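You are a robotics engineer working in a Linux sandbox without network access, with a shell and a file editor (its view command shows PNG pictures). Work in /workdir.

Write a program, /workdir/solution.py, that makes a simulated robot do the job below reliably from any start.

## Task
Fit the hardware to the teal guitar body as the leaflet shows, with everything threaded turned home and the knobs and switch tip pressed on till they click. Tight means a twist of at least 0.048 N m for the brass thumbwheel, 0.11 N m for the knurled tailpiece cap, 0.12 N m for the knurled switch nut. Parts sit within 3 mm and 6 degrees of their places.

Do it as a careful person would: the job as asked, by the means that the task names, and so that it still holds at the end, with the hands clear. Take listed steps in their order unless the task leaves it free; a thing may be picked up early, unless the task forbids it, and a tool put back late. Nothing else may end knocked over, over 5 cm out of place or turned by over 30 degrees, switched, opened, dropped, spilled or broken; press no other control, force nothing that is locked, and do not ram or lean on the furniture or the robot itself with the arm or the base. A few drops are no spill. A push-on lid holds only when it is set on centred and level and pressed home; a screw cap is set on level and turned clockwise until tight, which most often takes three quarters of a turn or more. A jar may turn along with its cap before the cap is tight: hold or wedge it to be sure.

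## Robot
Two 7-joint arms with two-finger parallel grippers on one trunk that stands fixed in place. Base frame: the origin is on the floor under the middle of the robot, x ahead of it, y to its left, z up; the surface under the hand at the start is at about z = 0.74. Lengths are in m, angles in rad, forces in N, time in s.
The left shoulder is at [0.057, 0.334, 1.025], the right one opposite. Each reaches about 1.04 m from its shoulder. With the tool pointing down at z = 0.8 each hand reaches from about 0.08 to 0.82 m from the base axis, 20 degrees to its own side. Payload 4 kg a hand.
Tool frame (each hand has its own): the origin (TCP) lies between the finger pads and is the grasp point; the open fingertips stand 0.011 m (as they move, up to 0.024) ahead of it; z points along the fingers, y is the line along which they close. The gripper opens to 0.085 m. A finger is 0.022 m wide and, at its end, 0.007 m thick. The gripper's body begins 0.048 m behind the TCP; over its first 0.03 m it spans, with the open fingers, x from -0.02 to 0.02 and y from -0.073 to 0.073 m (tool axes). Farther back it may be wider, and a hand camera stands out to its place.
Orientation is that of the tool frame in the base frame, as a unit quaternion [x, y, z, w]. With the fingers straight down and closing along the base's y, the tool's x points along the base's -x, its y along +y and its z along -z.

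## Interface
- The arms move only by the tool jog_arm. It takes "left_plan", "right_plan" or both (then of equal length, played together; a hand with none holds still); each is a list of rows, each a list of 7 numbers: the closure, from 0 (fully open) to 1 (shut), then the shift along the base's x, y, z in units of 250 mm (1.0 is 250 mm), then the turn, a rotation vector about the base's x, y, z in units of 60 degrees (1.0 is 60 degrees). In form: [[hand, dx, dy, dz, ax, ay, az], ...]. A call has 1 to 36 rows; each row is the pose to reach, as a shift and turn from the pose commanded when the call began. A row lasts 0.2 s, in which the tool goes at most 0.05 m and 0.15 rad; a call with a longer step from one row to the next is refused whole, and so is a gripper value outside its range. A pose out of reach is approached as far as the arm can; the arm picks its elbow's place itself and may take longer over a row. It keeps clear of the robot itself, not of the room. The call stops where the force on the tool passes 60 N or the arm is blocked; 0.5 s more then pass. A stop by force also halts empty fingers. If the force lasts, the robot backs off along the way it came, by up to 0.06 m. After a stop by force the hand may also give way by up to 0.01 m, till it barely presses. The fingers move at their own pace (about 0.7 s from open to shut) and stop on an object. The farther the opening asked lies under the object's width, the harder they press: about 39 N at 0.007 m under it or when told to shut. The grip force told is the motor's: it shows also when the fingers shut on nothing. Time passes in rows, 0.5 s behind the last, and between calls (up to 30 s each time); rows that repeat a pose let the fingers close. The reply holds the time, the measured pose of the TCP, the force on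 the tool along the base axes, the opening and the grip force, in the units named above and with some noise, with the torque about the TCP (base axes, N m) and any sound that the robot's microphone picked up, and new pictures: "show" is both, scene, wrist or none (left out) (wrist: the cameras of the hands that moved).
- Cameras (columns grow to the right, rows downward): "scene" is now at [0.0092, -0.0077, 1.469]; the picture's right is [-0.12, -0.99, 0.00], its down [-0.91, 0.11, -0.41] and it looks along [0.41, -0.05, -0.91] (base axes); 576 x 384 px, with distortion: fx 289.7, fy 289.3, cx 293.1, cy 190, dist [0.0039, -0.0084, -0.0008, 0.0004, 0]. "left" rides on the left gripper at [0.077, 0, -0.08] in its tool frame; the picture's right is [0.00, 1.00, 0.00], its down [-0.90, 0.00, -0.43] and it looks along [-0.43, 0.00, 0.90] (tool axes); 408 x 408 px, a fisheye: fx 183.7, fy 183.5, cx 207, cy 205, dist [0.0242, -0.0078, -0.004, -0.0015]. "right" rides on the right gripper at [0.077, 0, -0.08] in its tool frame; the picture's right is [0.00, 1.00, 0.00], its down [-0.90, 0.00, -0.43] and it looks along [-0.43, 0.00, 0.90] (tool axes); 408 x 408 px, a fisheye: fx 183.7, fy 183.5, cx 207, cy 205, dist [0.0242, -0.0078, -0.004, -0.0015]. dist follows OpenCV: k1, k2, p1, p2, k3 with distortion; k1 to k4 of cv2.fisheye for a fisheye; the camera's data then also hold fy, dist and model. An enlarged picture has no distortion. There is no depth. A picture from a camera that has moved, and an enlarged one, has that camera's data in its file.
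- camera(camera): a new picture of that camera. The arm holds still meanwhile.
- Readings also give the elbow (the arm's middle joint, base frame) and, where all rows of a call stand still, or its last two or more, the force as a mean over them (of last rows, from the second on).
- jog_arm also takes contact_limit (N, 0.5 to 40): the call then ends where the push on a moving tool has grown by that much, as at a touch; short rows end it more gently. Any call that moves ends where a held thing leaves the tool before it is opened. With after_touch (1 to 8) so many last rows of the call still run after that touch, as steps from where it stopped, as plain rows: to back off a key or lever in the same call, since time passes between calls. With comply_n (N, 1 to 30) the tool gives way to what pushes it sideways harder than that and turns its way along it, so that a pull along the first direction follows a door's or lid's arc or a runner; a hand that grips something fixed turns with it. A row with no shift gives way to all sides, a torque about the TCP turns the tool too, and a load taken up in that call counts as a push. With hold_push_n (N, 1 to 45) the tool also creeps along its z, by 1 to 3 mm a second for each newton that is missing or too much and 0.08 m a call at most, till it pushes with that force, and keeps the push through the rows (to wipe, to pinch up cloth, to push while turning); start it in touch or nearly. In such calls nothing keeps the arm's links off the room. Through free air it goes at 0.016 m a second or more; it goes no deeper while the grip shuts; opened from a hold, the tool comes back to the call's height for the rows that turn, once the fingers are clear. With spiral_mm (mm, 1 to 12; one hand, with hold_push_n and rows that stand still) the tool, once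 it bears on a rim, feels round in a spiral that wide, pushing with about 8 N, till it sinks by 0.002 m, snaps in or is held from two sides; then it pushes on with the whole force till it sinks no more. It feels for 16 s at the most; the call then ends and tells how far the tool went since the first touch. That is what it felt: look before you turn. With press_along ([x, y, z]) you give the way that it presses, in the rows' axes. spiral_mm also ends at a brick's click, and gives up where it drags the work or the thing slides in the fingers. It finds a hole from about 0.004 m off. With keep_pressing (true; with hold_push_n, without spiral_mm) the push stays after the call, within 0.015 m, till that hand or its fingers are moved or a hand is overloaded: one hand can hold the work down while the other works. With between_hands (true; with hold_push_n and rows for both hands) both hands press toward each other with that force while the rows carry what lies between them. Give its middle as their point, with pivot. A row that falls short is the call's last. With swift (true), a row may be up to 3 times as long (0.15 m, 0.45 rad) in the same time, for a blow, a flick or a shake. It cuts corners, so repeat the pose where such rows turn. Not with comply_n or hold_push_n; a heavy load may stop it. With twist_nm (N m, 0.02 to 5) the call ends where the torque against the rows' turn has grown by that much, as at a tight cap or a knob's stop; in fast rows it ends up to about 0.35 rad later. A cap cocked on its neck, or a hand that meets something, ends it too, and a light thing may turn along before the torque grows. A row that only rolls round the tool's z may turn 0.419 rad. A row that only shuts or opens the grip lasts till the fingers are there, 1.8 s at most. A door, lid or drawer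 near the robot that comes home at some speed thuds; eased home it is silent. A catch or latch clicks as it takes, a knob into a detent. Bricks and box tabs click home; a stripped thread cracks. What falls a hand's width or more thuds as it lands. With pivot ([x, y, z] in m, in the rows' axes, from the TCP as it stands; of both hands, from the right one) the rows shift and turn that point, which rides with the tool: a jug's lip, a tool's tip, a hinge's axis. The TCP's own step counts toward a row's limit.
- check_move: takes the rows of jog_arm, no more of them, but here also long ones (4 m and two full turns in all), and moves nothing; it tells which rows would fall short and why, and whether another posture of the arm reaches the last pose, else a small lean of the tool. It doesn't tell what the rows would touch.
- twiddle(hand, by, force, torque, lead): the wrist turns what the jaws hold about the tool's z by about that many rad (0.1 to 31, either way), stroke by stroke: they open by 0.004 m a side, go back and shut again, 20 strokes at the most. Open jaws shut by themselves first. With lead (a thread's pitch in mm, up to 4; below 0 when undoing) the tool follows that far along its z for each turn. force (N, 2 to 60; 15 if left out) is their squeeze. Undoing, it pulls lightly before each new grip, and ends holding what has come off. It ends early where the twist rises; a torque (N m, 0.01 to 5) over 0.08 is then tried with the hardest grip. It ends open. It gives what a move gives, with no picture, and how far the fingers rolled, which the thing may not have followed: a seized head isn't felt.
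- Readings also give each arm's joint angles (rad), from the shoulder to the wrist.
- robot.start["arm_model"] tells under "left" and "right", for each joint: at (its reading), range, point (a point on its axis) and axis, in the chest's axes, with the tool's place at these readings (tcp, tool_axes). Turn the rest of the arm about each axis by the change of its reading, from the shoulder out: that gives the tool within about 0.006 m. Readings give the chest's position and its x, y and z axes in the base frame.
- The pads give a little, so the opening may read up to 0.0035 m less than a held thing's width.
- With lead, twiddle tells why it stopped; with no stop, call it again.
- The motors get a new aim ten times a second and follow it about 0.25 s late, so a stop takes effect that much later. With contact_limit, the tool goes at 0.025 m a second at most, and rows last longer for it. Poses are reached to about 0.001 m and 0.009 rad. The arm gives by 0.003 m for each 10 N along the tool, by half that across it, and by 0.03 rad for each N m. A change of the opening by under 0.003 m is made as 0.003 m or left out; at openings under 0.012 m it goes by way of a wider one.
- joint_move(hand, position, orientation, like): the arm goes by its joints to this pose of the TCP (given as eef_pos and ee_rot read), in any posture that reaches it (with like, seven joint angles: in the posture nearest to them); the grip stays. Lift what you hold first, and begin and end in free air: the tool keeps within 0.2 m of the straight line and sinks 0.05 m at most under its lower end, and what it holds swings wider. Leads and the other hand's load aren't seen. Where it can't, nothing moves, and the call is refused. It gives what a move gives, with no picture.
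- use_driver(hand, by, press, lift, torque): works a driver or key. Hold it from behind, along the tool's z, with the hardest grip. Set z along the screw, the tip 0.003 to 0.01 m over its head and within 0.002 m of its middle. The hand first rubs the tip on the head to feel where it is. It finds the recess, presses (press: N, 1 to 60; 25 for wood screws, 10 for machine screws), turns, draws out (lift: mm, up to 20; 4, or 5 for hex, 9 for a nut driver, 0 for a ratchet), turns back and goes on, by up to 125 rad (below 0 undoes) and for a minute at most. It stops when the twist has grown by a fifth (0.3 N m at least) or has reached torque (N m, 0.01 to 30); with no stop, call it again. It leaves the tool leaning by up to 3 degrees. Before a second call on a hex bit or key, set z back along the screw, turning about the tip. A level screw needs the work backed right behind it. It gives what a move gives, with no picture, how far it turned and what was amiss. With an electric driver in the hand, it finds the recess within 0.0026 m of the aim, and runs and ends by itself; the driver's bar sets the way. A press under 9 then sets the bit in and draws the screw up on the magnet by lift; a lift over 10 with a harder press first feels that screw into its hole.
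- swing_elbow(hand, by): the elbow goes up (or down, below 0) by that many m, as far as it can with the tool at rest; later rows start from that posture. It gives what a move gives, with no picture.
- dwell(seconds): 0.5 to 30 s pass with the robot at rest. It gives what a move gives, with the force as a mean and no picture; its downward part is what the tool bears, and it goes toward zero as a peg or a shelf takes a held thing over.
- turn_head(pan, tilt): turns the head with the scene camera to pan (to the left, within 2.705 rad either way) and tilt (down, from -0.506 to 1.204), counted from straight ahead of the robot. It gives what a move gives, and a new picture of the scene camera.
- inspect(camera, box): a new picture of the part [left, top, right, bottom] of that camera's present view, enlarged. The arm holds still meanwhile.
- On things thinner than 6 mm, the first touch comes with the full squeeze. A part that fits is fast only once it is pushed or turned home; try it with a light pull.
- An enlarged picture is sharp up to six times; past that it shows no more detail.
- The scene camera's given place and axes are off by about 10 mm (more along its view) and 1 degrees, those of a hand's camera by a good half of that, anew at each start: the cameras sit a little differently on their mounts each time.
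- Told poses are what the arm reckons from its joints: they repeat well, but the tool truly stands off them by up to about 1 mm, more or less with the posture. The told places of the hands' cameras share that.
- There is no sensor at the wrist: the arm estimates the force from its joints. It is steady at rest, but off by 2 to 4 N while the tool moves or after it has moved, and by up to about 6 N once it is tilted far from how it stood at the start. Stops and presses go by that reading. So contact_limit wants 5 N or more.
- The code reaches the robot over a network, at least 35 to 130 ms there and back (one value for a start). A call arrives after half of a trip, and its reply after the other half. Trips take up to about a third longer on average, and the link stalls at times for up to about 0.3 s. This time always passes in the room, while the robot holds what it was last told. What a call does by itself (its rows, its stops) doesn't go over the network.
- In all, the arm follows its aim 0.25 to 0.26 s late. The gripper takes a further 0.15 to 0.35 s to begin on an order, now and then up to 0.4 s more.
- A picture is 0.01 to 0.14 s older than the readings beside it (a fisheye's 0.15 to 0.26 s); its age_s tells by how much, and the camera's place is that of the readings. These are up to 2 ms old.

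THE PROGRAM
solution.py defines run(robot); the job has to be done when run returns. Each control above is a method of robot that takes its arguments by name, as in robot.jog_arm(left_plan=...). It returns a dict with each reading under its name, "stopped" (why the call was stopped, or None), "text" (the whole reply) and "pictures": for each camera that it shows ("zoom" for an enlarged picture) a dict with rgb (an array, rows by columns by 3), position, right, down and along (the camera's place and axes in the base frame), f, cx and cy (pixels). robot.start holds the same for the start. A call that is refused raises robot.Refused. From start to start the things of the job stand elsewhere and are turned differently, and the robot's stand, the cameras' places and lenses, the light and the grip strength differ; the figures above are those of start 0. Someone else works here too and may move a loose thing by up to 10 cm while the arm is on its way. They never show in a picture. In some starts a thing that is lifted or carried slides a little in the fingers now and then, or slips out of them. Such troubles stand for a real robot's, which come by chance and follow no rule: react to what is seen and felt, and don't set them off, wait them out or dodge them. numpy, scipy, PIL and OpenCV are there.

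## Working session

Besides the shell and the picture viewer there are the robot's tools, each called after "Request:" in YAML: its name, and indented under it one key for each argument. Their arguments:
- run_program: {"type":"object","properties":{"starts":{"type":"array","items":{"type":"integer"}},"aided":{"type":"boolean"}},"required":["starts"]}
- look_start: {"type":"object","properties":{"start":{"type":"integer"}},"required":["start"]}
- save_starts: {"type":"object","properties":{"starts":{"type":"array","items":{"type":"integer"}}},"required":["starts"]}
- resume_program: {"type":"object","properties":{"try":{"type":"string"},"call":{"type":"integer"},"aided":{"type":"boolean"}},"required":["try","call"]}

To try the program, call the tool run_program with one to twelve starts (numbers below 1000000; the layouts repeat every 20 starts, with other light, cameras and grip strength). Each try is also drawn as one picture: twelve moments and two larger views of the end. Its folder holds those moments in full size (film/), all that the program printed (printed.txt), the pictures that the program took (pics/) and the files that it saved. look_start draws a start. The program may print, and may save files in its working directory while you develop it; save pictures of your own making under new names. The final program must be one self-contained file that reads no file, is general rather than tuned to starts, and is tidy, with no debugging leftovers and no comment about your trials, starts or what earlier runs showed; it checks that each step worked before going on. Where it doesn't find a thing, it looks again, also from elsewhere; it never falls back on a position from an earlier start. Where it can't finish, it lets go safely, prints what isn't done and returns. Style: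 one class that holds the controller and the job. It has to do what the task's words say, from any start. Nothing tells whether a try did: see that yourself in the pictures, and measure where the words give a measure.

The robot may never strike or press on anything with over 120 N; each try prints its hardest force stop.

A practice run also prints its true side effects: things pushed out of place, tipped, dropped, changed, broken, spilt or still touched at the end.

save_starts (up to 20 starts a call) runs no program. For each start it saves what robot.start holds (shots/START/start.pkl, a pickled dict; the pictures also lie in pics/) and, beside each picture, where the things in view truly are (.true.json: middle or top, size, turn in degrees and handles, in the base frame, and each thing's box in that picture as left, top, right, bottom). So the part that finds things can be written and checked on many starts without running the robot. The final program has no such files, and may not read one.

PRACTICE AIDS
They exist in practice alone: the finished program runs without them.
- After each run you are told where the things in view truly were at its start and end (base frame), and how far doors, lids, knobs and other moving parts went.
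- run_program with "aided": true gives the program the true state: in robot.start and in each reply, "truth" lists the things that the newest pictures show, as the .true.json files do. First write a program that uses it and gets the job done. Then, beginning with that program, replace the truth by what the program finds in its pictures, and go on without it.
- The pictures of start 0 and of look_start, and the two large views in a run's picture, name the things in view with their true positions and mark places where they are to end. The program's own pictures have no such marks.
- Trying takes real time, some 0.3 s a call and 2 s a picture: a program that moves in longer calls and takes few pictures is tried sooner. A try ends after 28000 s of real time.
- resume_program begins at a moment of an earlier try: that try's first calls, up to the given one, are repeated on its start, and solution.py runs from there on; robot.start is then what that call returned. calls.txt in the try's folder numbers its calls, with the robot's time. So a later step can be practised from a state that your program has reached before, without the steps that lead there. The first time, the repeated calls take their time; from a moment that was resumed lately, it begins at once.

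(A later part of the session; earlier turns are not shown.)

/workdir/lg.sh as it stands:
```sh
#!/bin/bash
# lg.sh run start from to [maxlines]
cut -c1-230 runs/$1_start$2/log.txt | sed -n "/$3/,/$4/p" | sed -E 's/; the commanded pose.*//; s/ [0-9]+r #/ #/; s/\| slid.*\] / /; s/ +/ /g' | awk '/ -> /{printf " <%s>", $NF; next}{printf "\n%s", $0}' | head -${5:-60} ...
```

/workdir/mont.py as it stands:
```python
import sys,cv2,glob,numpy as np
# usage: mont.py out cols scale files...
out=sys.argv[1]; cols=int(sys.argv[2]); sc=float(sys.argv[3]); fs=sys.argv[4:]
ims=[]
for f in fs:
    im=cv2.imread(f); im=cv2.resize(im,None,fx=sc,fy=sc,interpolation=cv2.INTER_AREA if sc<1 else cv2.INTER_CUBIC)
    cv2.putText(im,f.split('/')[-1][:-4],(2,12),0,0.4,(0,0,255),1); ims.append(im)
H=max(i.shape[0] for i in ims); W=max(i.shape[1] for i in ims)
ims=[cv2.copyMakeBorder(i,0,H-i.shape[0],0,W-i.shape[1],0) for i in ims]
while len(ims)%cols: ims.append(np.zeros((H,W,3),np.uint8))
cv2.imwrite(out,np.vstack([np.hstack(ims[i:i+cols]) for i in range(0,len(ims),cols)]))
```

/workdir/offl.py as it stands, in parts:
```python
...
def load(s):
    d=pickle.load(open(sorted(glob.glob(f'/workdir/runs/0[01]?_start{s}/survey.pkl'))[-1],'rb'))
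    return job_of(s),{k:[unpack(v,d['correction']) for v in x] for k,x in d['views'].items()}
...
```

Request:
run_program:
  starts: [44,45,46,47,48,49,50,51,52,53,54,55]

```text
start 44: the program ran to its end; ended at 1429 s after 770 calls; force stops 0; side effects: none; picture: runs/028_start44/film.png
truly, at the start (base frame, m): teal guitar body middle [0.455, 0.076, 0.774], turned -89.0 degrees; grey foam pad middle [0.405, -0.208, 0.754], turned 0.0 degrees; silver neck pickup middle [0.49, -0.208, 0.762], turned 0.0 degrees; cream pickup ring middle [0.578, -0.205, 0.752], turned 0.0 degrees; grey foam pad middle [0.322, -0.373, 0.752], turned -22.0 degrees; black bridge pickup middle [0.498, -0.347, 0.762], turned -111.0 degrees; cream pickup ring middle [0.624, -0.316, 0.752], turned 17.0 degrees; saddle bridge middle [0.494, 0.475, 0.754], turned -30.0 degrees; tailpiece bar middle [0.597, 0.487, 0.755], turned -166.0 degrees; round jack plate middle [0.634, 0.353, 0.753], turned 74.0 degrees; cream switch washer middle [0.335, -0.19, 0.756], turned 180.0 degrees; brass thumbwheel middle [0.43, 0.505, 0.757], turned 180.0 degrees; knurled tailpiece cap middle [0.503, 0.316, 0.748], turned 8.0 degrees; brass thumbwheel middle [0.43, 0.455, 0.757], turned 180.0 degrees; knurled tailpiece cap middle [0.39, 0.373, 0.755], turned -36.0 degrees; black volume knob middle [0.35, 0.508, 0.756], turned 180.0 degrees
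truly, at the end (base frame, m): teal guitar body middle [0.454, 0.078, 0.774], turned -89.0 degrees; grey foam pad middle [0.455, 0.109, 0.764], turned -92.0 degrees; silver neck pickup middle [0.455, 0.023, 0.784], turned -89.0 degrees; cream pickup ring middle [0.455, 0.108, 0.788], turned -89.0 degrees; grey foam pad middle [0.455, 0.024, 0.764], turned -90.0 degrees; black bridge pickup middle [0.455, 0.108, 0.784], turned -89.0 degrees; cream pickup ring middle [0.455, 0.024, 0.788], turned -89.0 degrees; saddle bridge middle [0.454, 0.16, 0.798], turned -89.0 degrees; tailpiece bar middle [0.452, 0.209, 0.794], turned -89.0 degrees; round jack plate middle [0.38, 0.252, 0.777], turned 15.0 degrees; cream switch washer middle [0.362, 0.017, 0.785], turned -156.0 degrees; brass thumbwheel middle [0.49, 0.161, 0.79], turned 136.0 degrees; knurled tailpiece cap middle [0.411, 0.208, 0.808], turned -57.0 degrees; brass thumbwheel middle [0.416, 0.16, 0.79], turned 136.0 degrees; knurled tailpiece cap middle [0.493, 0.209, 0.808], turned -65.0 degrees; black volume knob middle [0.35, 0.116, 0.795], turned 106.0 degrees
All parts are fitted.

start 45: the program ran to its end; ended at 57 s after 31 calls; force stops 0; side effects: none; picture: runs/028_start45/film.png
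truly, at the start (base frame, m): teal guitar body middle [0.569, -0.014, 0.774], turned -88.0 degrees; grey foam pad middle [0.503, -0.281, 0.754], turned -109.0 degrees; silver neck pickup middle [0.59, -0.308, 0.762], turned 0.0 degrees; cream pickup ring middle [0.678, -0.305, 0.752], turned 0.0 degrees; grey foam pad middle [0.448, -0.469, 0.752], turned 125.0 degrees; black bridge pickup middle [0.595, -0.493, 0.758], turned -167.0 degrees; cream pickup ring middle [0.678, -0.415, 0.752], turned 0.0 degrees; saddle bridge middle [0.617, 0.434, 0.754], turned -40.0 degrees; tailpiece bar middle [0.711, 0.341, 0.755], turned 5.0 degrees; round jack plate middle [0.712, 0.248, 0.761], turned -77.0 degrees; cream switch washer middle [0.435, -0.29, 0.756], turned -180.0 degrees; brass thumbwheel middle [0.53, 0.405, 0.757], turned 180.0 degrees; knurled tailpiece cap middle [0.577, 0.308, 0.755], turned -8.0 degrees; brass thumbwheel middle [0.53, 0.355, 0.757], turned -180.0 degrees; knurled tailpiece cap middle [0.568, 0.263, 0.755], turned -144.0 degrees; black volume knob middle [0.623, 0.362, 0.756], turned -2.0 degrees
truly, at the end (base frame, m): teal guitar body middle [0.569, -0.014, 0.774], turned -88.0 degrees; grey foam pad middle [0.503, -0.281, 0.754], turned -109.0 degrees; silver neck pickup middle [0.59, -0.308, 0.762], turned 0.0 degrees; cream pickup ring middle [0.678, -0.305, 0.752], turned 0.0 degrees; grey foam pad middle [0.448, -0.469, 0.752], turned 125.0 degrees; black bridge pickup middle [0.595, -0.493, 0.758], turned -167.0 degrees; cream pickup ring middle [0.678, -0.415, 0.752], turned 0.0 degrees; saddle bridge middle [0.617, 0.434, 0.754], turned -40.0 degrees; tailpiece bar middle [0.711, 0.341, 0.755], turned 5.0 degrees; round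 jack plate middle [0.712, 0.248, 0.761], turned -77.0 degrees; cream switch washer middle [0.435, -0.29, 0.756], turned -180.0 degrees; brass thumbwheel middle [0.53, 0.405, 0.757], turned 180.0 degrees; knurled tailpiece cap middle [0.577, 0.308, 0.755], turned -8.0 degrees; brass thumbwheel middle [0.53, 0.355, 0.757], turned -180.0 degrees; knurled tailpiece cap middle [0.568, 0.263, 0.755], turned -144.0 degrees; black volume knob middle [0.623, 0.362, 0.756], turned -2.0 degrees
Setback: the left arm fell 222 mm short.
Setback: the left arm fell 223 mm short.
Setback: the left arm fell 223 mm short.
Not done: foam pad, foam pad, black pickup, silver pickup, pickup ring, pickup ring, thumbwheel, thumbwheel, tailpiece, saddle bridge, tailpiece cap, tailpiece cap, jack plate, switch washer, switch nut, amber knob, amber knob, black knob, black knob, switch tip.

start 46: the program ran to its end; ended at 1394 s after 745 calls; force stops 0; side effects: none; picture: runs/028_start46/film.png
truly, at the start (base frame, m): teal guitar body middle [0.428, 0.041, 0.774], turned -91.0 degrees; grey foam pad middle [0.416, -0.263, 0.754], turned -87.0 degrees; silver neck pickup middle [0.484, -0.259, 0.762], turned 2.0 degrees; cream pickup ring middle [0.626, -0.259, 0.751], turned 74.0 degrees; grey foam pad middle [0.379, -0.412, 0.754], turned 128.0 degrees; black bridge pickup middle [0.486, -0.351, 0.762], turned 120.0 degrees; cream pickup ring middle [0.597, -0.358, 0.752], turned -135.0 degrees; saddle bridge middle [0.505, 0.41, 0.754], turned 0.0 degrees; tailpiece bar middle [0.595, 0.375, 0.755], turned 7.0 degrees; round jack plate middle [0.678, 0.332, 0.753], turned -38.0 degrees; cream switch washer middle [0.328, -0.247, 0.756], turned -178.0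 degrees; brass thumbwheel middle [0.43, 0.455, 0.757], turned 180.0 degrees; knurled tailpiece cap middle [0.456, 0.358, 0.755], turned -23.0 degrees; brass thumbwheel middle [0.43, 0.405, 0.757], turned 180.0 degrees; knurled tailpiece cap middle [0.495, 0.305, 0.755], turned 76.0 degrees; black volume knob middle [0.554, 0.46, 0.756], turned 153.0 degrees
truly, at the end (base frame, m): teal guitar body middle [0.427, 0.044, 0.774], turned -91.0 degrees; grey foam pad middle [0.429, 0.074, 0.764], turned -89.0 degrees; silver neck pickup middle [0.426, -0.012, 0.784], turned -91.0 degrees; cream pickup ring middle [0.426, -0.012, 0.788], turned 89.0 degrees; grey foam pad middle [0.427, -0.012, 0.764], turned 88.0 degrees; black bridge pickup middle [0.428, 0.074, 0.784], turned 89.0 degrees; cream pickup ring middle [0.428, 0.075, 0.788], turned -91.0 degrees; saddle bridge middle [0.428, 0.126, 0.798], turned 90.0 degrees; tailpiece bar middle [0.428, 0.174, 0.794], turned 89.0 degrees; round jack plate middle [0.357, 0.219, 0.777], turned -69.0 degrees; cream switch washer middle [0.333, -0.015, 0.785], turned -113.0 degrees; brass thumbwheel middle [0.391, 0.126, 0.79], turned 135.0 degrees; knurled tailpiece cap middle [0.47, 0.173, 0.808], turned -70.0 degrees; brass thumbwheel middle [0.465, 0.125, 0.79], turned 135.0 degrees; knurled tailpiece cap middle [0.388, 0.174, 0.808], turned 28.0 degrees; black volume knob middle [0.337, 0.037, 0.795], turned 92.0 degrees
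All parts are fitted.

start 47: the program ran to its end; ended at 2978 s after 1718 calls; force stops 0; side effects: none; picture: runs/028_start47/film.png
truly, at the start (base frame, m): teal guitar body middle [0.565, -0.015, 0.774], turned -90.0 degrees; grey foam pad middle [0.505, -0.308, 0.754], turned 0.0 degrees; silver neck pickup middle [0.59, -0.308, 0.762], turned 0.0 degrees; cream pickup ring middle [0.721, -0.29, 0.752], turned -55.0 degrees; grey foam pad middle [0.505, -0.462, 0.754], turned -159.0 degrees; black bridge pickup middle [0.602, -0.51, 0.754], turned -17.0 degrees; cream pickup ring middle [0.678, -0.415, 0.752], turned 0.0 degrees; saddle bridge middle [0.63, 0.426, 0.754], turned 11.0 degrees; tailpiece bar middle [0.753, 0.361, 0.749], turned 156.0 degrees; round jack plate middle [0.75, 0.237, 0.752], turned 144.0 degrees; cream switch washer middle [0.435, -0.29, 0.756], turned 180.0 degrees; brass thumbwheel middle [0.53, 0.405, 0.757], turned 180.0 degrees; knurled tailpiece cap middle [0.487, 0.289, 0.755], turned -126.0 degrees; brass thumbwheel middle [0.53, 0.355, 0.757], turned 180.0 degrees; knurled tailpiece cap middle [0.602, 0.213, 0.748], turned -175.0 degrees; black volume knob middle [0.439, 0.357, 0.756], turned -25.0 degrees
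truly, at the end (base frame, m): teal guitar body middle [0.562, -0.026, 0.774], turned -91.0 degrees; silver neck pickup middle [0.56, -0.081, 0.784], turned -90.0 degrees; cream pickup ring middle [0.56, -0.081, 0.788], turned -90.0 degrees; black bridge pickup middle [0.562, 0.005, 0.784], turned -91.0 degrees; cream pickup ring middle [0.562, 0.004, 0.788], turned -91.0 degrees; saddle bridge middle [0.563, 0.056, 0.798], turned 89.0 degrees; tailpiece bar middle [0.564, 0.105, 0.794], turned 89.0 degrees; round jack plate middle [0.493, 0.149, 0.777], turned 50.0 degrees; cream switch washer middle [0.468, -0.085, 0.785], turned 165.0 degrees; brass thumbwheel middle [0.6, 0.056, 0.79], turned 149.0 degrees; knurled tailpiece cap middle [0.605, 0.104, 0.808], turned -156.0 degrees; brass thumbwheel middle [0.526, 0.057, 0.79], turned 150.0 degrees; knurled tailpiece cap middle [0.523, 0.105, 0.808], turned 83.0 degrees; black volume knob middle [0.458, 0.015, 0.795], turned -70.0 degrees; black volume knob middle [0.472, -0.032, 0.795], turned 134.0 degrees; orange tone knob middle [0.445, 0.062, 0.795], turned -92.0 degrees
Setback: the black pickup isn't where it was expected.
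Setback: the black pickup isn't where it was expected.
Setback: the black pickup wasn't found.
Setback: the black pickup isn't where it was expected.
Setback: the black pickup isn't where it was expected.
Setback: the black pickup isn't where it was expected.
Setback: there was no room for the fingers at the tailpiece cap.
Setback: the switch tip has come off.
Setback: the switch tip lies the other way round.
Setback: the switch tip has moved.
Setback: the switch tip lies the other way round.
Not done: switch tip.

start 48: the program ran to its end; ended at 1488 s after 776 calls; force stops 0; side effects: none; picture: runs/028_start48/film.png
truly, at the start (base frame, m): teal guitar body middle [0.575, -0.013, 0.774], turned -92.0 degrees; grey foam pad middle [0.506, -0.292, 0.754], turned -103.0 degrees; silver neck pickup middle [0.59, -0.308, 0.762], turned 0.0 degrees; cream pickup ring middle [0.688, -0.301, 0.752], turned -143.0 degrees; grey foam pad middle [0.474, -0.437, 0.754], turned -173.0 degrees; black bridge pickup middle [0.547, -0.51, 0.754], turned -19.0 degrees; cream pickup ring middle [0.7, -0.436, 0.752], turned -45.0 degrees; saddle bridge middle [0.605, 0.36, 0.754], turned 0.0 degrees; tailpiece bar middle [0.74, 0.419, 0.75], turned 174.0 degrees; round jack plate middle [0.624, 0.278, 0.761], turned 5.0 degrees; cream switch washer middle [0.435, -0.29, 0.756], turned 180.0 degrees; brass thumbwheel middle [0.53, 0.405, 0.757], turned 180.0 degrees; knurled tailpiece cap middle [0.506, 0.289, 0.755], turned 44.0 degrees; brass thumbwheel middle [0.53, 0.355, 0.757], turned 180.0 degrees; knurled tailpiece cap middle [0.579, 0.282, 0.755], turned -154.0 degrees; black volume knob middle [0.485, 0.439, 0.753], turned -19.0 degrees
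truly, at the end (base frame, m): teal guitar body middle [0.575, -0.012, 0.774], turned -92.0 degrees; grey foam pad middle [0.573, -0.068, 0.764], turned -92.0 degrees; silver neck pickup middle [0.574, -0.068, 0.784], turned -92.0 degrees; cream pickup ring middle [0.577, 0.019, 0.788], turned -92.0 degrees; grey foam pad middle [0.577, 0.018, 0.764], turned -92.0 degrees; black bridge pickup middle [0.576, 0.018, 0.784], turned -92.0 degrees; cream pickup ring middle [0.574, -0.067, 0.788], turned -92.0 degrees; saddle bridge middle [0.578, 0.07, 0.798], turned 88.0 degrees; tailpiece bar middle [0.579, 0.118, 0.794], turned -92.0 degrees; round jack plate middle [0.51, 0.164, 0.777], turned 3.0 degrees; cream switch washer middle [0.482, -0.069, 0.785], turned -15.0 degrees; brass thumbwheel middle [0.615, 0.069, 0.79], turned 148.0 degrees; knurled tailpiece cap middle [0.538, 0.119, 0.808], turned 12.0 degrees; brass thumbwheel middle [0.541, 0.071, 0.79], turned 151.0 degrees; knurled tailpiece cap middle [0.62, 0.116, 0.808], turned -173.0 degrees; black volume knob middle [0.485, -0.017, 0.795], turned 10.0 degrees
All parts are fitted.

start 49: the program ran to its end; ended at 1541 s after 856 calls; force stops 0; side effects: none; picture: runs/028_start49/film.png
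truly, at the start (base frame, m): teal guitar body middle [0.509, 0.129, 0.774], turned -89.0 degrees; grey foam pad middle [0.456, -0.147, 0.754], turned -67.0 degrees; silver neck pickup middle [0.54, -0.158, 0.762], turned 0.0 degrees; cream pickup ring middle [0.628, -0.155, 0.752], turned 0.0 degrees; grey foam pad middle [0.461, -0.323, 0.751], turned -65.0 degrees; black bridge pickup middle [0.55, -0.295, 0.762], turned 148.0 degrees; cream pickup ring middle [0.653, -0.294, 0.752], turned 36.0 degrees; saddle bridge middle [0.555, 0.51, 0.754], turned 0.0 degrees; tailpiece bar middle [0.663, 0.533, 0.755], turned 146.0 degrees; round jack plate middle [0.739, 0.437, 0.753], turned -177.0 degrees; cream switch washer middle [0.385, -0.14, 0.756], turned 180.0 degrees; brass thumbwheel middle [0.48, 0.555, 0.757], turned 180.0 degrees; knurled tailpiece cap middle [0.536, 0.444, 0.755], turned -105.0 degrees; brass thumbwheel middle [0.48, 0.505, 0.757], turned 180.0 degrees; knurled tailpiece cap middle [0.38, 0.369, 0.748], turned 172.0 degrees; black volume knob middle [0.588, 0.53, 0.756], turned 177.0 degrees
truly, at the end (base frame, m): teal guitar body middle [0.509, 0.131, 0.774], turned -89.0 degrees; grey foam pad middle [0.509, 0.16, 0.764], turned -89.0 degrees; silver neck pickup middle [0.511, 0.075, 0.784], turned -89.0 degrees; cream pickup ring middle [0.508, 0.161, 0.788], turned -89.0 degrees; grey foam pad middle [0.511, 0.075, 0.764], turned -88.0 degrees; black bridge pickup middle [0.508, 0.161, 0.784], turned 91.0 degrees; cream pickup ring middle [0.51, 0.076, 0.788], turned 91.0 degrees; saddle bridge middle [0.507, 0.213, 0.798], turned -89.0 degrees; tailpiece bar middle [0.507, 0.261, 0.794], turned 91.0 degrees; round jack plate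 middle [0.434, 0.304, 0.777], turned -109.0 degrees; cream switch washer middle [0.419, 0.069, 0.785], turned -69.0 degrees; brass thumbwheel middle [0.545, 0.214, 0.79], turned 137.0 degrees; knurled tailpiece cap middle [0.548, 0.262, 0.808], turned -150.0 degrees; brass thumbwheel middle [0.471, 0.212, 0.79], turned 144.0 degrees; knurled tailpiece cap middle [0.466, 0.26, 0.808], turned 74.0 degrees; black volume knob middle [0.405, 0.168, 0.795], turned 133.0 degrees
Setback: the foam pad has moved.
Setback: the thumbwheel slipped out of the fingers.
Setback: the amber knob slipped out of the fingers.
All parts are fitted.

start 50: the program ran to its end; ended at 2086 s after 1083 calls; force stops 0; side effects: none; picture: runs/028_start50/film.png
truly, at the start (base frame, m): teal guitar body middle [0.459, 0.083, 0.774], turned -87.0 degrees; grey foam pad middle [0.405, -0.208, 0.754], turned 0.0 degrees; silver neck pickup middle [0.49, -0.208, 0.762], turned 0.0 degrees; cream pickup ring middle [0.578, -0.205, 0.752], turned 0.0 degrees; grey foam pad middle [0.326, -0.311, 0.754], turned -76.0 degrees; black bridge pickup middle [0.488, -0.37, 0.761], turned 27.0 degrees; cream pickup ring middle [0.588, -0.362, 0.751], turned 81.0 degrees; saddle bridge middle [0.531, 0.453, 0.754], turned 3.0 degrees; tailpiece bar middle [0.621, 0.399, 0.755], turned -49.0 degrees; round jack plate middle [0.54, 0.365, 0.761], turned 180.0 degrees; cream switch washer middle [0.335, -0.19, 0.756], turned 180.0 degrees; brass thumbwheel middle [0.43, 0.505, 0.757], turned 180.0 degrees; knurled tailpiece cap middle [0.477, 0.417, 0.755], turned -17.0 degrees; brass thumbwheel middle [0.43, 0.455, 0.757], turned 180.0 degrees; knurled tailpiece cap middle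 [0.479, 0.337, 0.755], turned -90.0 degrees; black volume knob middle [0.331, 0.456, 0.756], turned -110.0 degrees
truly, at the end (base frame, m): teal guitar body middle [0.46, 0.085, 0.774], turned -87.0 degrees; grey foam pad middle [0.463, 0.029, 0.764], turned -89.0 degrees; silver neck pickup middle [0.463, 0.03, 0.784], turned -87.0 degrees; cream pickup ring middle [0.459, 0.115, 0.788], turned -87.0 degrees; grey foam pad middle [0.458, 0.115, 0.764], turned -87.0 degrees; black bridge pickup middle [0.459, 0.115, 0.784], turned 93.0 degrees; cream pickup ring middle [0.463, 0.03, 0.788], turned 92.0 degrees; saddle bridge middle [0.456, 0.167, 0.798], turned 93.0 degrees; tailpiece bar middle [0.453, 0.216, 0.794], turned -87.0 degrees; round jack plate middle [0.379, 0.255, 0.777], turned 169.0 degrees; cream switch washer middle [0.37, 0.021, 0.785], turned -31.0 degrees; brass thumbwheel middle [0.493, 0.169, 0.79], turned 138.0 degrees; knurled tailpiece cap middle [0.412, 0.213, 0.808], turned -71.0 degrees; brass thumbwheel middle [0.419, 0.165, 0.79], turned 138.0 degrees; knurled tailpiece cap middle [0.494, 0.217, 0.808], turned -73.0 degrees; black volume knob middle [0.331, 0.456, 0.756], turned -110.0 degrees
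Setback: the amber knob slipped out of the fingers.
Setback: the amber knob has moved.
Setback: the amber knob has moved.
Setback: the amber knob has moved.
Setback: the amber knob has moved.
Setback: the amber knob has moved.
Setback: the amber knob has moved.
Setback: the amber knob has moved.
Setback: the amber knob has moved.
Setback: the amber knob has moved.
Setback: the amber knob has moved.
Setback: the amber knob has moved.
Setback: the amber knob has moved.
Setback: the amber knob has moved.
Setback: the amber knob has moved.
Setback: the amber knob has moved.
Setback: the amber knob has moved.
Setback: the amber knob has moved.
Setback: the amber knob has moved.
Setback: the amber knob has moved.
Setback: the amber knob has moved.
Setback: the amber knob has moved.
Setback: the amber knob has moved.
Setback: the amber knob has moved.
Setback: the amber knob has moved.
Setback: the amber knob has moved.
Setback: the amber knob has moved.
Setback: the amber knob has moved.
Setback: the amber knob has moved.
Setback: the amber knob has moved.
Setback: the amber knob has moved.
Setback: the amber knob has moved.
Setback: the amber knob has moved.
Setback: the amber knob has moved.
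Setback: the amber knob has moved.
Setback: the amber knob has moved.
Setback: the amber knob has moved.
Setback: the amber knob has moved.
Setback: the amber knob has moved.
Setback: the amber knob has moved.
Not done: amber knob, amber knob, black knob, black knob, switch tip.

start 51: the program ran to its end; ended at 1433 s after 769 calls; force stops 0; side effects: none; picture: runs/028_start51/film.png
truly, at the start (base frame, m): teal guitar body middle [0.597, 0.083, 0.774], turned -93.0 degrees; grey foam pad middle [0.555, -0.208, 0.754], turned 0.0 degrees; silver neck pickup middle [0.619, -0.208, 0.762], turned -28.0 degrees; cream pickup ring middle [0.728, -0.205, 0.752], turned 0.0 degrees; grey foam pad middle [0.555, -0.312, 0.754], turned 0.0 degrees; black bridge pickup middle [0.613, -0.371, 0.76], turned 165.0 degrees; cream pickup ring middle [0.771, -0.32, 0.752], turned 75.0 degrees; saddle bridge middle [0.65, 0.447, 0.754], turned -90.0 degrees; tailpiece bar middle [0.741, 0.539, 0.754], turned 149.0 degrees; round jack plate middle [0.727, 0.348, 0.761], turned 128.0 degrees; cream switch washer middle [0.485, -0.19, 0.756], turned 180.0 degrees; brass thumbwheel middle [0.58, 0.505, 0.757], turned 180.0 degrees; knurled tailpiece cap middle [0.623, 0.352, 0.755], turned -155.0 degrees; brass thumbwheel middle [0.58, 0.455, 0.757], turned 180.0 degrees; knurled tailpiece cap middle [0.533, 0.423, 0.755], turned -87.0 degrees; black volume knob middle [0.624, 0.52, 0.756], turned -41.0 degrees
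truly, at the end (base frame, m): teal guitar body middle [0.597, 0.083, 0.774], turned -93.0 degrees; grey foam pad middle [0.595, 0.027, 0.764], turned -94.0 degrees; silver neck pickup middle [0.595, 0.027, 0.784], turned -93.0 degrees; cream pickup ring middle [0.6, 0.113, 0.788], turned -93.0 degrees; grey foam pad middle [0.599, 0.113, 0.764], turned -93.0 degrees; black bridge pickup middle [0.599, 0.113, 0.784], turned 87.0 degrees; cream pickup ring middle [0.595, 0.027, 0.788], turned 87.0 degrees; saddle bridge middle [0.602, 0.164, 0.798], turned -93.0 degrees; tailpiece bar middle [0.604, 0.213, 0.794], turned 87.0 degrees; round jack plate middle [0.535, 0.261, 0.777], turned 112.0 degrees; cream switch washer middle [0.502, 0.029, 0.785], turned -131.0 degrees; brass thumbwheel middle [0.638, 0.163, 0.79], turned 148.0 degrees; knurled tailpiece cap middle [0.645, 0.211, 0.808], turned 173.0 degrees; brass thumbwheel middle [0.565, 0.167, 0.79], turned 146.0 degrees; knurled tailpiece cap middle [0.563, 0.215, 0.808], turned -134.0 degrees; black volume knob middle [0.495, 0.127, 0.795], turned -87.0 degrees
All parts are fitted.

start 52: the program ran to its end; ended at 1521 s after 825 calls; force stops 0; side effects: none; picture: runs/028_start52/film.png
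truly, at the start (base frame, m): teal guitar body middle [0.583, 0.037, 0.774], turned -92.0 degrees; grey foam pad middle [0.545, -0.267, 0.754], turned 23.0 degrees; silver neck pickup middle [0.64, -0.258, 0.762], turned 0.0 degrees; cream pickup ring middle [0.79, -0.271, 0.75], turned -73.0 degrees; grey foam pad middle [0.521, -0.356, 0.754], turned 72.0 degrees; black bridge pickup middle [0.603, -0.456, 0.754], turned -68.0 degrees; cream pickup ring middle [0.78, -0.373, 0.751], turned 142.0 degrees; saddle bridge middle [0.655, 0.41, 0.754], turned 0.0 degrees; tailpiece bar middle [0.735, 0.455, 0.755], turned 153.0 degrees; round jack plate middle [0.846, 0.329, 0.753], turned -176.0 degrees; cream switch washer middle [0.485, -0.24, 0.756], turned -180.0 degrees; brass thumbwheel middle [0.58, 0.455, 0.757], turned -180.0 degrees; knurled tailpiece cap middle [0.606, 0.355, 0.755], turned -112.0 degrees; brass thumbwheel middle [0.58, 0.405, 0.757], turned -180.0 degrees; knurled tailpiece cap middle [0.615, 0.288, 0.755], turned 66.0 degrees; black volume knob middle [0.5, 0.458, 0.756], turned 180.0 degrees
truly, at the end (base frame, m): teal guitar body middle [0.585, 0.041, 0.774], turned -93.0 degrees; grey foam pad middle [0.583, -0.015, 0.764], turned -95.0 degrees; silver neck pickup middle [0.582, -0.016, 0.784], turned -93.0 degrees; cream pickup ring middle [0.587, 0.07, 0.788], turned -93.0 degrees; grey foam pad middle [0.587, 0.071, 0.764], turned 85.0 degrees; black bridge pickup middle [0.587, 0.07, 0.784], turned -93.0 degrees; cream pickup ring middle [0.583, -0.015, 0.788], turned 87.0 degrees; saddle bridge middle [0.588, 0.123, 0.798], turned 88.0 degrees; tailpiece bar middle [0.591, 0.171, 0.794], turned 87.0 degrees; round jack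 plate middle [0.522, 0.217, 0.777], turned 122.0 degrees; cream switch washer middle [0.49, -0.015, 0.785], turned -19.0 degrees; brass thumbwheel middle [0.552, 0.124, 0.79], turned 133.0 degrees; knurled tailpiece cap middle [0.632, 0.169, 0.808], turned -149.0 degrees; brass thumbwheel middle [0.626, 0.121, 0.79], turned 164.0 degrees; knurled tailpiece cap middle [0.55, 0.172, 0.808], turned 90.0 degrees; black volume knob middle [0.495, 0.037, 0.795], turned 118.0 degrees
Setback: the black pickup slipped out of the fingers.
Setback: the black pickup slipped out of the fingers.
All parts are fitted.

start 53: the program ran to its end; ended at 1431 s after 744 calls; force stops 0; side effects: none; picture: runs/028_start53/film.png
truly, at the start (base frame, m): teal guitar body middle [0.57, 0.076, 0.774], turned -89.0 degrees; grey foam pad middle [0.505, -0.208, 0.754], turned 0.0 degrees; silver neck pickup middle [0.59, -0.208, 0.762], turned 0.0 degrees; cream pickup ring middle [0.739, -0.244, 0.75], turned -17.0 degrees; grey foam pad middle [0.496, -0.324, 0.754], turned 144.0 degrees; black bridge pickup middle [0.533, -0.41, 0.754], turned -120.0 degrees; cream pickup ring middle [0.731, -0.351, 0.75], turned -119.0 degrees; saddle bridge middle [0.622, 0.529, 0.754], turned -32.0 degrees; tailpiece bar middle [0.675, 0.46, 0.755], turned 0.0 degrees; round jack plate middle [0.667, 0.358, 0.761], turned -37.0 degrees; cream switch washer middle [0.435, -0.19, 0.756], turned 180.0 degrees; brass thumbwheel middle [0.53, 0.505, 0.757], turned 180.0 degrees; knurled tailpiece cap middle [0.588, 0.335, 0.755], turned 16.0 degrees; brass thumbwheel middle [0.53, 0.455, 0.757], turned 180.0 degrees; knurled tailpiece cap middle [0.498, 0.362, 0.755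], turned 47.0 degrees; black volume knob middle [0.572, 0.451, 0.756], turned -178.0 degrees
truly, at the end (base frame, m): teal guitar body middle [0.57, 0.078, 0.774], turned -89.0 degrees; grey foam pad middle [0.569, 0.108, 0.764], turned -89.0 degrees; silver neck pickup middle [0.571, 0.022, 0.784], turned -89.0 degrees; cream pickup ring middle [0.571, 0.023, 0.788], turned -89.0 degrees; grey foam pad middle [0.572, 0.022, 0.764], turned 91.0 degrees; black bridge pickup middle [0.569, 0.108, 0.784], turned -89.0 degrees; cream pickup ring middle [0.569, 0.108, 0.788], turned 91.0 degrees; saddle bridge middle [0.568, 0.16, 0.798], turned -89.0 degrees; tailpiece bar middle [0.568, 0.208, 0.794], turned 91.0 degrees; round jack plate middle [0.494, 0.25, 0.777], turned -50.0 degrees; cream switch washer middle [0.478, 0.017, 0.785], turned -162.0 degrees; brass thumbwheel middle [0.605, 0.161, 0.79], turned 153.0 degrees; knurled tailpiece cap middle [0.608, 0.209, 0.808], turned -2.0 degrees; brass thumbwheel middle [0.531, 0.16, 0.79], turned 138.0 degrees; knurled tailpiece cap middle [0.526, 0.207, 0.808], turned 24.0 degrees; black volume knob middle [0.465, 0.115, 0.795], turned 138.0 degrees
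All parts are fitted.

start 54: the program ran to its end; ended at 1521 s after 844 calls; force stops 0; side effects: none; picture: runs/028_start54/film.png
truly, at the start (base frame, m): teal guitar body middle [0.461, -0.008, 0.774], turned -90.0 degrees; grey foam pad middle [0.422, -0.288, 0.754], turned 142.0 degrees; silver neck pickup middle [0.49, -0.308, 0.762], turned 0.0 degrees; cream pickup ring middle [0.57, -0.295, 0.752], turned 33.0 degrees; grey foam pad middle [0.607, -0.469, 0.752], turned 169.0 degrees; black bridge pickup middle [0.448, -0.507, 0.754], turned -43.0 degrees; cream pickup ring middle [0.627, -0.39, 0.751], turned -91.0 degrees; saddle bridge middle [0.461, 0.409, 0.754], turned 178.0 degrees; tailpiece bar middle [0.629, 0.331, 0.754], turned -113.0 degrees; round jack plate middle [0.656, 0.25, 0.753], turned -41.0 degrees; cream switch washer middle [0.335, -0.29, 0.756], turned 180.0 degrees; brass thumbwheel middle [0.43, 0.405, 0.757], turned 180.0 degrees; knurled tailpiece cap middle [0.369, 0.277, 0.755], turned 79.0 degrees; brass thumbwheel middle [0.43, 0.355, 0.757], turned 180.0 degrees; knurled tailpiece cap middle [0.4, 0.252, 0.755], turned 5.0 degrees; black volume knob middle [0.526, 0.417, 0.756], turned 63.0 degrees
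truly, at the end (base frame, m): teal guitar body middle [0.459, -0.006, 0.774], turned -90.0 degrees; grey foam pad middle [0.46, 0.024, 0.764], turned 90.0 degrees; silver neck pickup middle [0.46, -0.061, 0.784], turned -90.0 degrees; cream pickup ring middle [0.46, 0.025, 0.788], turned 90.0 degrees; grey foam pad middle [0.46, -0.062, 0.764], turned 90.0 degrees; black bridge pickup middle [0.46, 0.024, 0.784], turned -90.0 degrees; cream pickup ring middle [0.46, -0.061, 0.788], turned -90.0 degrees; saddle bridge middle [0.46, 0.076, 0.798], turned -90.0 degrees; tailpiece bar middle [0.46, 0.124, 0.794], turned -90.0 degrees; round jack plate middle [0.388, 0.167, 0.777], turned -79.0 degrees; cream switch washer middle [0.367, -0.065, 0.785], turned -26.0 degrees; brass thumbwheel middle [0.497, 0.076, 0.79], turned 136.0 degrees; knurled tailpiece cap middle [0.501, 0.124, 0.808], turned 51.0 degrees; brass thumbwheel middle [0.423, 0.076, 0.79], turned 136.0 degrees; knurled tailpiece cap middle [0.419, 0.124, 0.808], turned -23.0 degrees; black volume knob middle [0.356, 0.034, 0.795], turned 3.0 degrees
Setback: the black pickup slipped out of the fingers.
Setback: the amber knob has moved.
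Setback: the amber knob slipped out of the fingers.
All parts are fitted.

start 55: the program ran to its end; ended at 1479 s after 776 calls; force stops 0; side effects: none; picture: runs/028_start55/film.png
truly, at the start (base frame, m): teal guitar body middle [0.451, 0.091, 0.774], turned -91.0 degrees; grey foam pad middle [0.437, -0.164, 0.754], turned 88.0 degrees; silver neck pickup middle [0.478, -0.221, 0.762], turned 82.0 degrees; cream pickup ring middle [0.578, -0.205, 0.752], turned 0.0 degrees; grey foam pad middle [0.405, -0.312, 0.754], turned 0.0 degrees; black bridge pickup middle [0.491, -0.289, 0.762], turned -105.0 degrees; cream pickup ring middle [0.605, -0.326, 0.752], turned 45.0 degrees; saddle bridge middle [0.53, 0.434, 0.754], turned -164.0 degrees; tailpiece bar middle [0.61, 0.515, 0.755], turned 149.0 degrees; round jack plate middle [0.677, 0.386, 0.753], turned -178.0 degrees; cream switch washer middle [0.335, -0.19, 0.756], turned 180.0 degrees; brass thumbwheel middle [0.43, 0.505, 0.757], turned 180.0 degrees; knurled tailpiece cap middle [0.385, 0.391, 0.755], turned -85.0 degrees; brass thumbwheel middle [0.43, 0.455, 0.757], turned 180.0 degrees; knurled tailpiece cap middle [0.512, 0.356, 0.755], turned -71.0 degrees; black volume knob middle [0.479, 0.537, 0.754], turned 20.0 degrees
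truly, at the end (base frame, m): teal guitar body middle [0.45, 0.095, 0.774], turned -92.0 degrees; grey foam pad middle [0.449, 0.038, 0.764], turned 89.0 degrees; silver neck pickup middle [0.449, 0.039, 0.784], turned 88.0 degrees; cream pickup ring middle [0.451, 0.125, 0.788], turned -92.0 degrees; grey foam pad middle [0.452, 0.125, 0.764], turned -91.0 degrees; black bridge pickup middle [0.451, 0.124, 0.784], turned -92.0 degrees; cream pickup ring middle [0.45, 0.038, 0.788], turned 88.0 degrees; saddle bridge middle [0.453, 0.176, 0.798], turned -91.0 degrees; tailpiece bar middle [0.453, 0.225, 0.794], turned 87.0 degrees; round jack plate middle [0.383, 0.271, 0.777], turned -120.0 degrees; cream switch washer middle [0.356, 0.038, 0.785], turned -173.0 degrees; brass thumbwheel middle [0.416, 0.178, 0.79], turned 178.0 degrees; knurled tailpiece cap middle [0.495, 0.223, 0.808], turned -133.0 degrees; brass thumbwheel middle [0.49, 0.175, 0.79], turned 149.0 degrees; knurled tailpiece cap middle [0.413, 0.226, 0.808], turned -104.0 degrees; black volume knob middle [0.347, 0.137, 0.795], turned 67.0 degrees
All parts are fitted.
```

```bash
cd /workdir; cut -c1-260 runs/028_start45/log.txt; python3 - <<'EOF'
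import pickle
s=pickle.load(open('shots/5/start.pkl','rb'))
print({k:v for k,v in s.items() if 'joint' in k or 'eef' in k})
print(s['arm_model']['left'])
EOF
./lg.sh 028 50 "===== amber knob 15" zzz 26
```

```text
[16s 13r #4] unwound [2.407, -0.756, 1.417, 1.471, 0.759, 1.747, 2.262] [2.328, -0.672, 1.529, 1.655, 0.67, 1.532, -0.38]
[19s 15r #6] elbow lifted 50.34 [3.063, -0.625, 1.782, 1.396, 0.606, 1.593, -1.223] [ 0.2  -0.25 -0.2 ]
[22s 23r #9] SETBACK the left arm fell 222 mm short 
[30s 29r #13] unwound [3.061, -0.752, 1.592, 1.379, 0.761, 1.696, -1.347] [2.409, -0.574, 1.669, 1.641, 0.574, 1.456, -0.267]
[33s 32r #15] elbow lifted 54.65 [3.06, -0.641, 1.752, 1.398, 0.628, 1.606, -1.237] [0.14 0.25 0.06]
[36s 38r #18] SETBACK the left arm fell 223 mm short 
[43s 44r #22] unwound [3.061, -0.756, 1.585, 1.382, 0.763, 1.7, -1.347] [2.412, -0.578, 1.669, 1.641, 0.576, 1.459, -0.272]
[46s 47r #24] elbow lifted 53.46 [3.061, -0.635, 1.765, 1.396, 0.621, 1.602, -1.227] [ 0.35  0.34 -0.2 ]
[49s 53r #27] SETBACK the left arm fell 223 mm short 
[54s 57r #29] unwound [3.061, -0.773, 1.559, 1.379, 0.782, 1.717, -1.361] [2.405, -0.574, 1.662, 1.644, 0.578, 1.454, -0.271]
[57s 58r #31] elbow lifted 50.49 [1.909, -0.375, 1.906, 1.756, 0.368, 1.283, -0.089] [ 0.09 -0.43  0.31]
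{'left_eef_pos': [0.5076, 0.1938, 1.0204], 'left_joint angles': [-0.178, 0.51, -0.768, 1.415, 0.354, 1.358, 2.543], 'right_eef_pos': [0.4338, -0.1524, 1.0606], 'right_joint angles': [-0.08, 0.335, -0.73, 1.497, 0.225, 1.396, 2.48]}
{'at': [-0.17785, 0.50999, -0.76707, 1.41476, 0.35395, 1.35734, 2.54225], 'range': [[-3.05433, 3.05433], [-2.19911, 2.19911], [-3.05433, 3.05433], [0.03491, 2.53073], [-3.05433, 3.05433], [-2.04204, 2.04204], [-3.05433, 3.05433]], 'point': [[0.06, 0.33, -0.1284], [0.0591, 0.3353, 0.0], [0.159, 0.3597, 0.1836], [0.2571, 0.3727, 0.3694], [0.4223, 0.2526, 0.3275], [0.5077, 0.194, 0.305], [0.5076, 0.1938, 0.1376]], 'axis': [[0.0, 0.0, -1.0], [-0.177, 0.9842, 0.0], [0.4804, 0.0864, 0.8728], [0.4688, 0.8158, -0.3388], [0.8069, -0.5515, -0.2115], [0.5643, 0.8256, -0.0001], [0.0002, -0.0002, -1.0]], 'slides': [False, False, False, False, False, False, False], 'tcp': [0.5076, 0.1938, -0.0045], 'tool_axes': [[-1.0, 0.0003, -0.0002], [0.0003, 1.0, -0.0002], [0.0002, -0.0002, -1.0]]}

[1151s #582] ===== amber knob 15
[1163s #589] target [ 1.3 0.43 -0.67] 0.08 fit 0.92 <093_target>
[1171s #595] examined amber knob [332.62 512.78 755.72] [ 0.07 0.21 -0.21] tilt 0.00 fit 0.93 colour 0.66 <094_examine>
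[1175s #598] hover [-0.2 0.01 -0.02] fit 0.90 yaw, tip 0.26 [-0. -0. 0.] cost 2.26 (33.5, 23.5) True depth 13.60 <095_hover>
[1178s #600] gripped 22.50 24.80 short -0.07 [-0.01 0.3 0.18 -0.06 -0.12 0.07]
[1182s #602] jog_arm ['stopped in row 12 (left hand): the held thing left the tool
[1182s #602] SETBACK the amber knob slipped out of the fingers 
[1196s #614] found amber knob [329.5 281.38 750.48] tilt 90.00 fit 0.67 effort 1 <096_search>
[1208s #620] examined amber knob [329.32 281.6 750.56] [-0.18 0.22 0.08] tilt 90.00 fit 0.71 colour 0.00 <097_examine>
[1217s #623] hover [ 0.18 -0.11 -0. ] fit 0.36 yaw, tip -0.39 [0. 0.21 0. ] cost 31.83 (20.700000000000003, 16.3) False depth 11.47 <098_hover>
[1217s #623] SETBACK the amber knob has moved 
[1231s #632] examined amber knob [329.19 281.49 750.21] [-0.13 -0.11 -0.34] tilt 90.00 fit 0.74 colour 0.00 <099_examine>
[1240s #635] hover [-0.07 0.36 0.03] fit 0.38 yaw, tip -0.40 [-0. 0.21 -0. ] cost 32.34 (26.3, 16.3) False depth 11.47 <100_hover>
[1240s #635] SETBACK the amber knob has moved 
[1255s #644] examined amber knob [329.46 281.26 750.58] [ 0.27 -0.24 0.37] tilt 90.00 fit 0.71 colour 0.00 <101_examine>
[1264s #647] hover [ 0.14 0.2 -0.01] fit 0.36 yaw, tip -0.39 [ 0. 0.21 -0. ] cost 34.26 (20.700000000000003, 16.3) False depth 10.49 <102_hover>
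[1264s #647] SETBACK the amber knob has moved 
[1279s #656] examined amber knob [329.44 281.27 750.66] [-0.02 0.02 0.08] tilt 90.00 fit 0.74 colour 0.00 <103_examine>
[1289s #659] hover [ 0.18 0.13 -0.01] fit 0.39 yaw, tip -0.39 [ 0. 0.21 -0. ] cost 33.82 (20.700000000000003, 16.3) False depth 11.47 <104_hover>
[1289s #659] SETBACK the amber knob has moved 
[1306s #668] examined amber knob [329.46 281.59 750.7 ] [0.02 0.32 0.04] tilt 90.00 fit 0.70 colour 0.00 <105_examine>
[1313s #671] hover [ 0.02 -0.17 -0.01] fit 0.37 yaw, tip -0.39 [0. 0.21 0. ] cost 32.26 (20.700000000000003, 16.3) False depth 10.49 <106_hover>
[1313s #671] SETBACK the amber knob has moved 
[1328s #680] examined amber knob [329.17 281.21 750.55] [-0.29 -0.38 -0.15] tilt 90.00 fit 0.78 colour 0.00 <107_examine>
[1336s #683] hover [ 0.1 0.56 -0. ] fit 0.36 yaw, tip -0.39 [0. 0.21 0. ] cost 33.84 (20.700000000000003, 16.3) False depth 11.47 <108_hover>
```

```bash
cd /workdir && python3 mont.py /tmp/o.png 2 0.9 runs/028_start50/097_examine.jpg runs/028_start50/098_hover.jpg; cat runs/028_start45/calls.txt | head -8; grep -h -c "elbow lifted" runs/028_start*/log.txt | tr '\n' ' '; grep -h "unwound" runs/028_start*/log.txt | cut -c1-150 | head -12
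```

```text
1 4.8 s jog_arm
2 6.2 s jog_arm
3 8.0 s jog_arm
4 16.3 s joint_move
5 18.3 s jog_arm
6 19.2 s swing_elbow
7 20.3 s dwell
8 20.4 s camera
0 4 0 3 3 2 1 2 4 3 2 0 [820s 937r #458] unwound [-0.845, 1.398, -0.232, 0.831, -0.59, 1.794, 2.416] [0.55, 0.229, 0.567, 1.655, -0.127, 1.295, 0.456]
[16s 13r #4] unwound [2.407, -0.756, 1.417, 1.471, 0.759, 1.747, 2.262] [2.328, -0.672, 1.529, 1.655, 0.67, 1.532, -0.38]
[30s 29r #13] unwound [3.061, -0.752, 1.592, 1.379, 0.761, 1.696, -1.347] [2.409, -0.574, 1.669, 1.641, 0.574, 1.456, -0.267]
[43s 44r #22] unwound [3.061, -0.756, 1.585, 1.382, 0.763, 1.7, -1.347] [2.412, -0.578, 1.669, 1.641, 0.576, 1.459, -0.272]
[54s 57r #29] unwound [3.061, -0.773, 1.559, 1.379, 0.782, 1.717, -1.361] [2.405, -0.574, 1.662, 1.644, 0.578, 1.454, -0.271]
[1454s 2356r #754] unwound [-0.501, 1.377, -0.04, 0.852, -0.754, 1.836, 2.478] [-0.419, 0.37, -0.909, 1.59, 0.295, 1.332, 0.017]
[1614s 2503r #812] unwound [-0.511, 1.361, -0.08, 0.876, -0.724, 1.817, 2.466] [-0.435, 0.367, -0.932, 1.595, 0.302, 1.33, 0.009]
[664s 740r #374] unwound [0.614, 1.307, 0.625, 0.827, 0.185, 1.384, -0.393] [-0.361, 0.319, -0.771, 1.6, 0.225, 1.312, 0.082]
[901s 1013r #521] unwound [-0.618, 1.216, 0.281, 1.073, -0.848, 1.716, 1.089] [0.428, 0.215, 0.489, 1.66, -0.105, 1.288, 0.431]
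[1374s 1737r #705] unwound [-0.941, 1.421, -0.532, 0.799, -0.302, 1.728, 2.276] [0.55, 0.229, 0.592, 1.656, -0.131, 1.297, 0.457]
```

View /tmp/o.png

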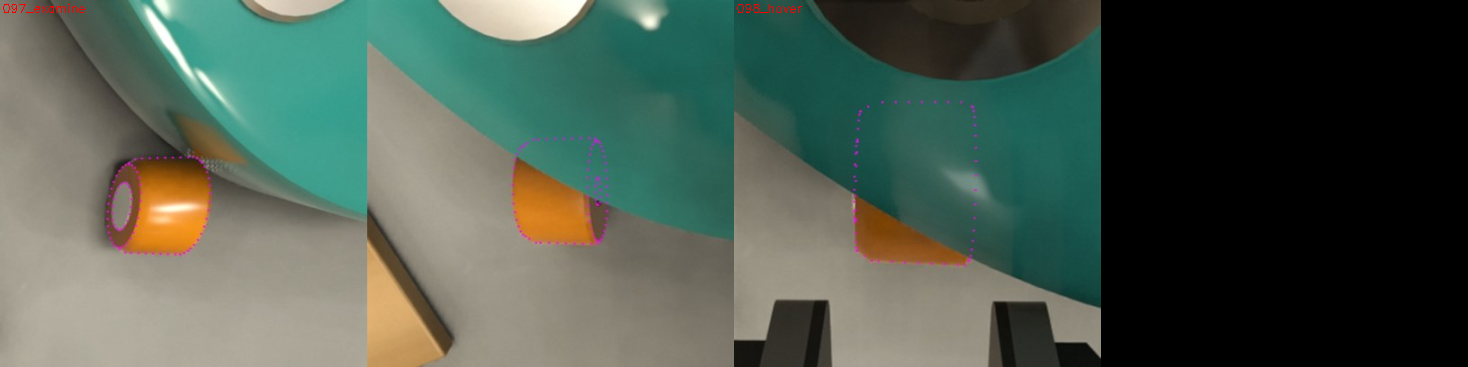

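Request:
save_starts:
  starts: [40,45,20,25,41,42,43,44,46,47,48,49,50,51,52,53,54,55,35,39]

```text
shots/40: start.pkl, pics/000_scene.true.json, pics/000_right.true.json, pics/000_left.true.json
shots/45: start.pkl, pics/000_scene.true.json, pics/000_right.true.json, pics/000_left.true.json
shots/20: start.pkl, pics/000_scene.true.json, pics/000_right.true.json, pics/000_left.true.json
shots/25: start.pkl, pics/000_scene.true.json, pics/000_right.true.json, pics/000_left.true.json
shots/41: start.pkl, pics/000_scene.true.json, pics/000_right.true.json, pics/000_left.true.json
shots/42: start.pkl, pics/000_scene.true.json, pics/000_right.true.json, pics/000_left.true.json
shots/43: start.pkl, pics/000_scene.true.json, pics/000_right.true.json, pics/000_left.true.json
shots/44: start.pkl, pics/000_scene.true.json, pics/000_right.true.json, pics/000_left.true.json
shots/46: start.pkl, pics/000_scene.true.json, pics/000_right.true.json, pics/000_left.true.json
shots/47: start.pkl, pics/000_scene.true.json, pics/000_right.true.json, pics/000_left.true.json
shots/48: start.pkl, pics/000_scene.true.json, pics/000_right.true.json, pics/000_left.true.json
shots/49: start.pkl, pics/000_scene.true.json, pics/000_right.true.json, pics/000_left.true.json
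shots/50: start.pkl, pics/000_scene.true.json, pics/000_right.true.json, pics/000_left.true.json
shots/51: start.pkl, pics/000_scene.true.json, pics/000_right.true.json, pics/000_left.true.json
shots/52: start.pkl, pics/000_scene.true.json, pics/000_right.true.json, pics/000_left.true.json
shots/53: start.pkl, pics/000_scene.true.json, pics/000_right.true.json, pics/000_left.true.json
shots/54: start.pkl, pics/000_scene.true.json, pics/000_right.true.json, pics/000_left.true.json
shots/55: start.pkl, pics/000_scene.true.json, pics/000_right.true.json, pics/000_left.true.json
shots/35: start.pkl, pics/000_scene.true.json, pics/000_right.true.json, pics/000_left.true.json
shots/39: start.pkl, pics/000_scene.true.json, pics/000_right.true.json, pics/000_left.true.json
```

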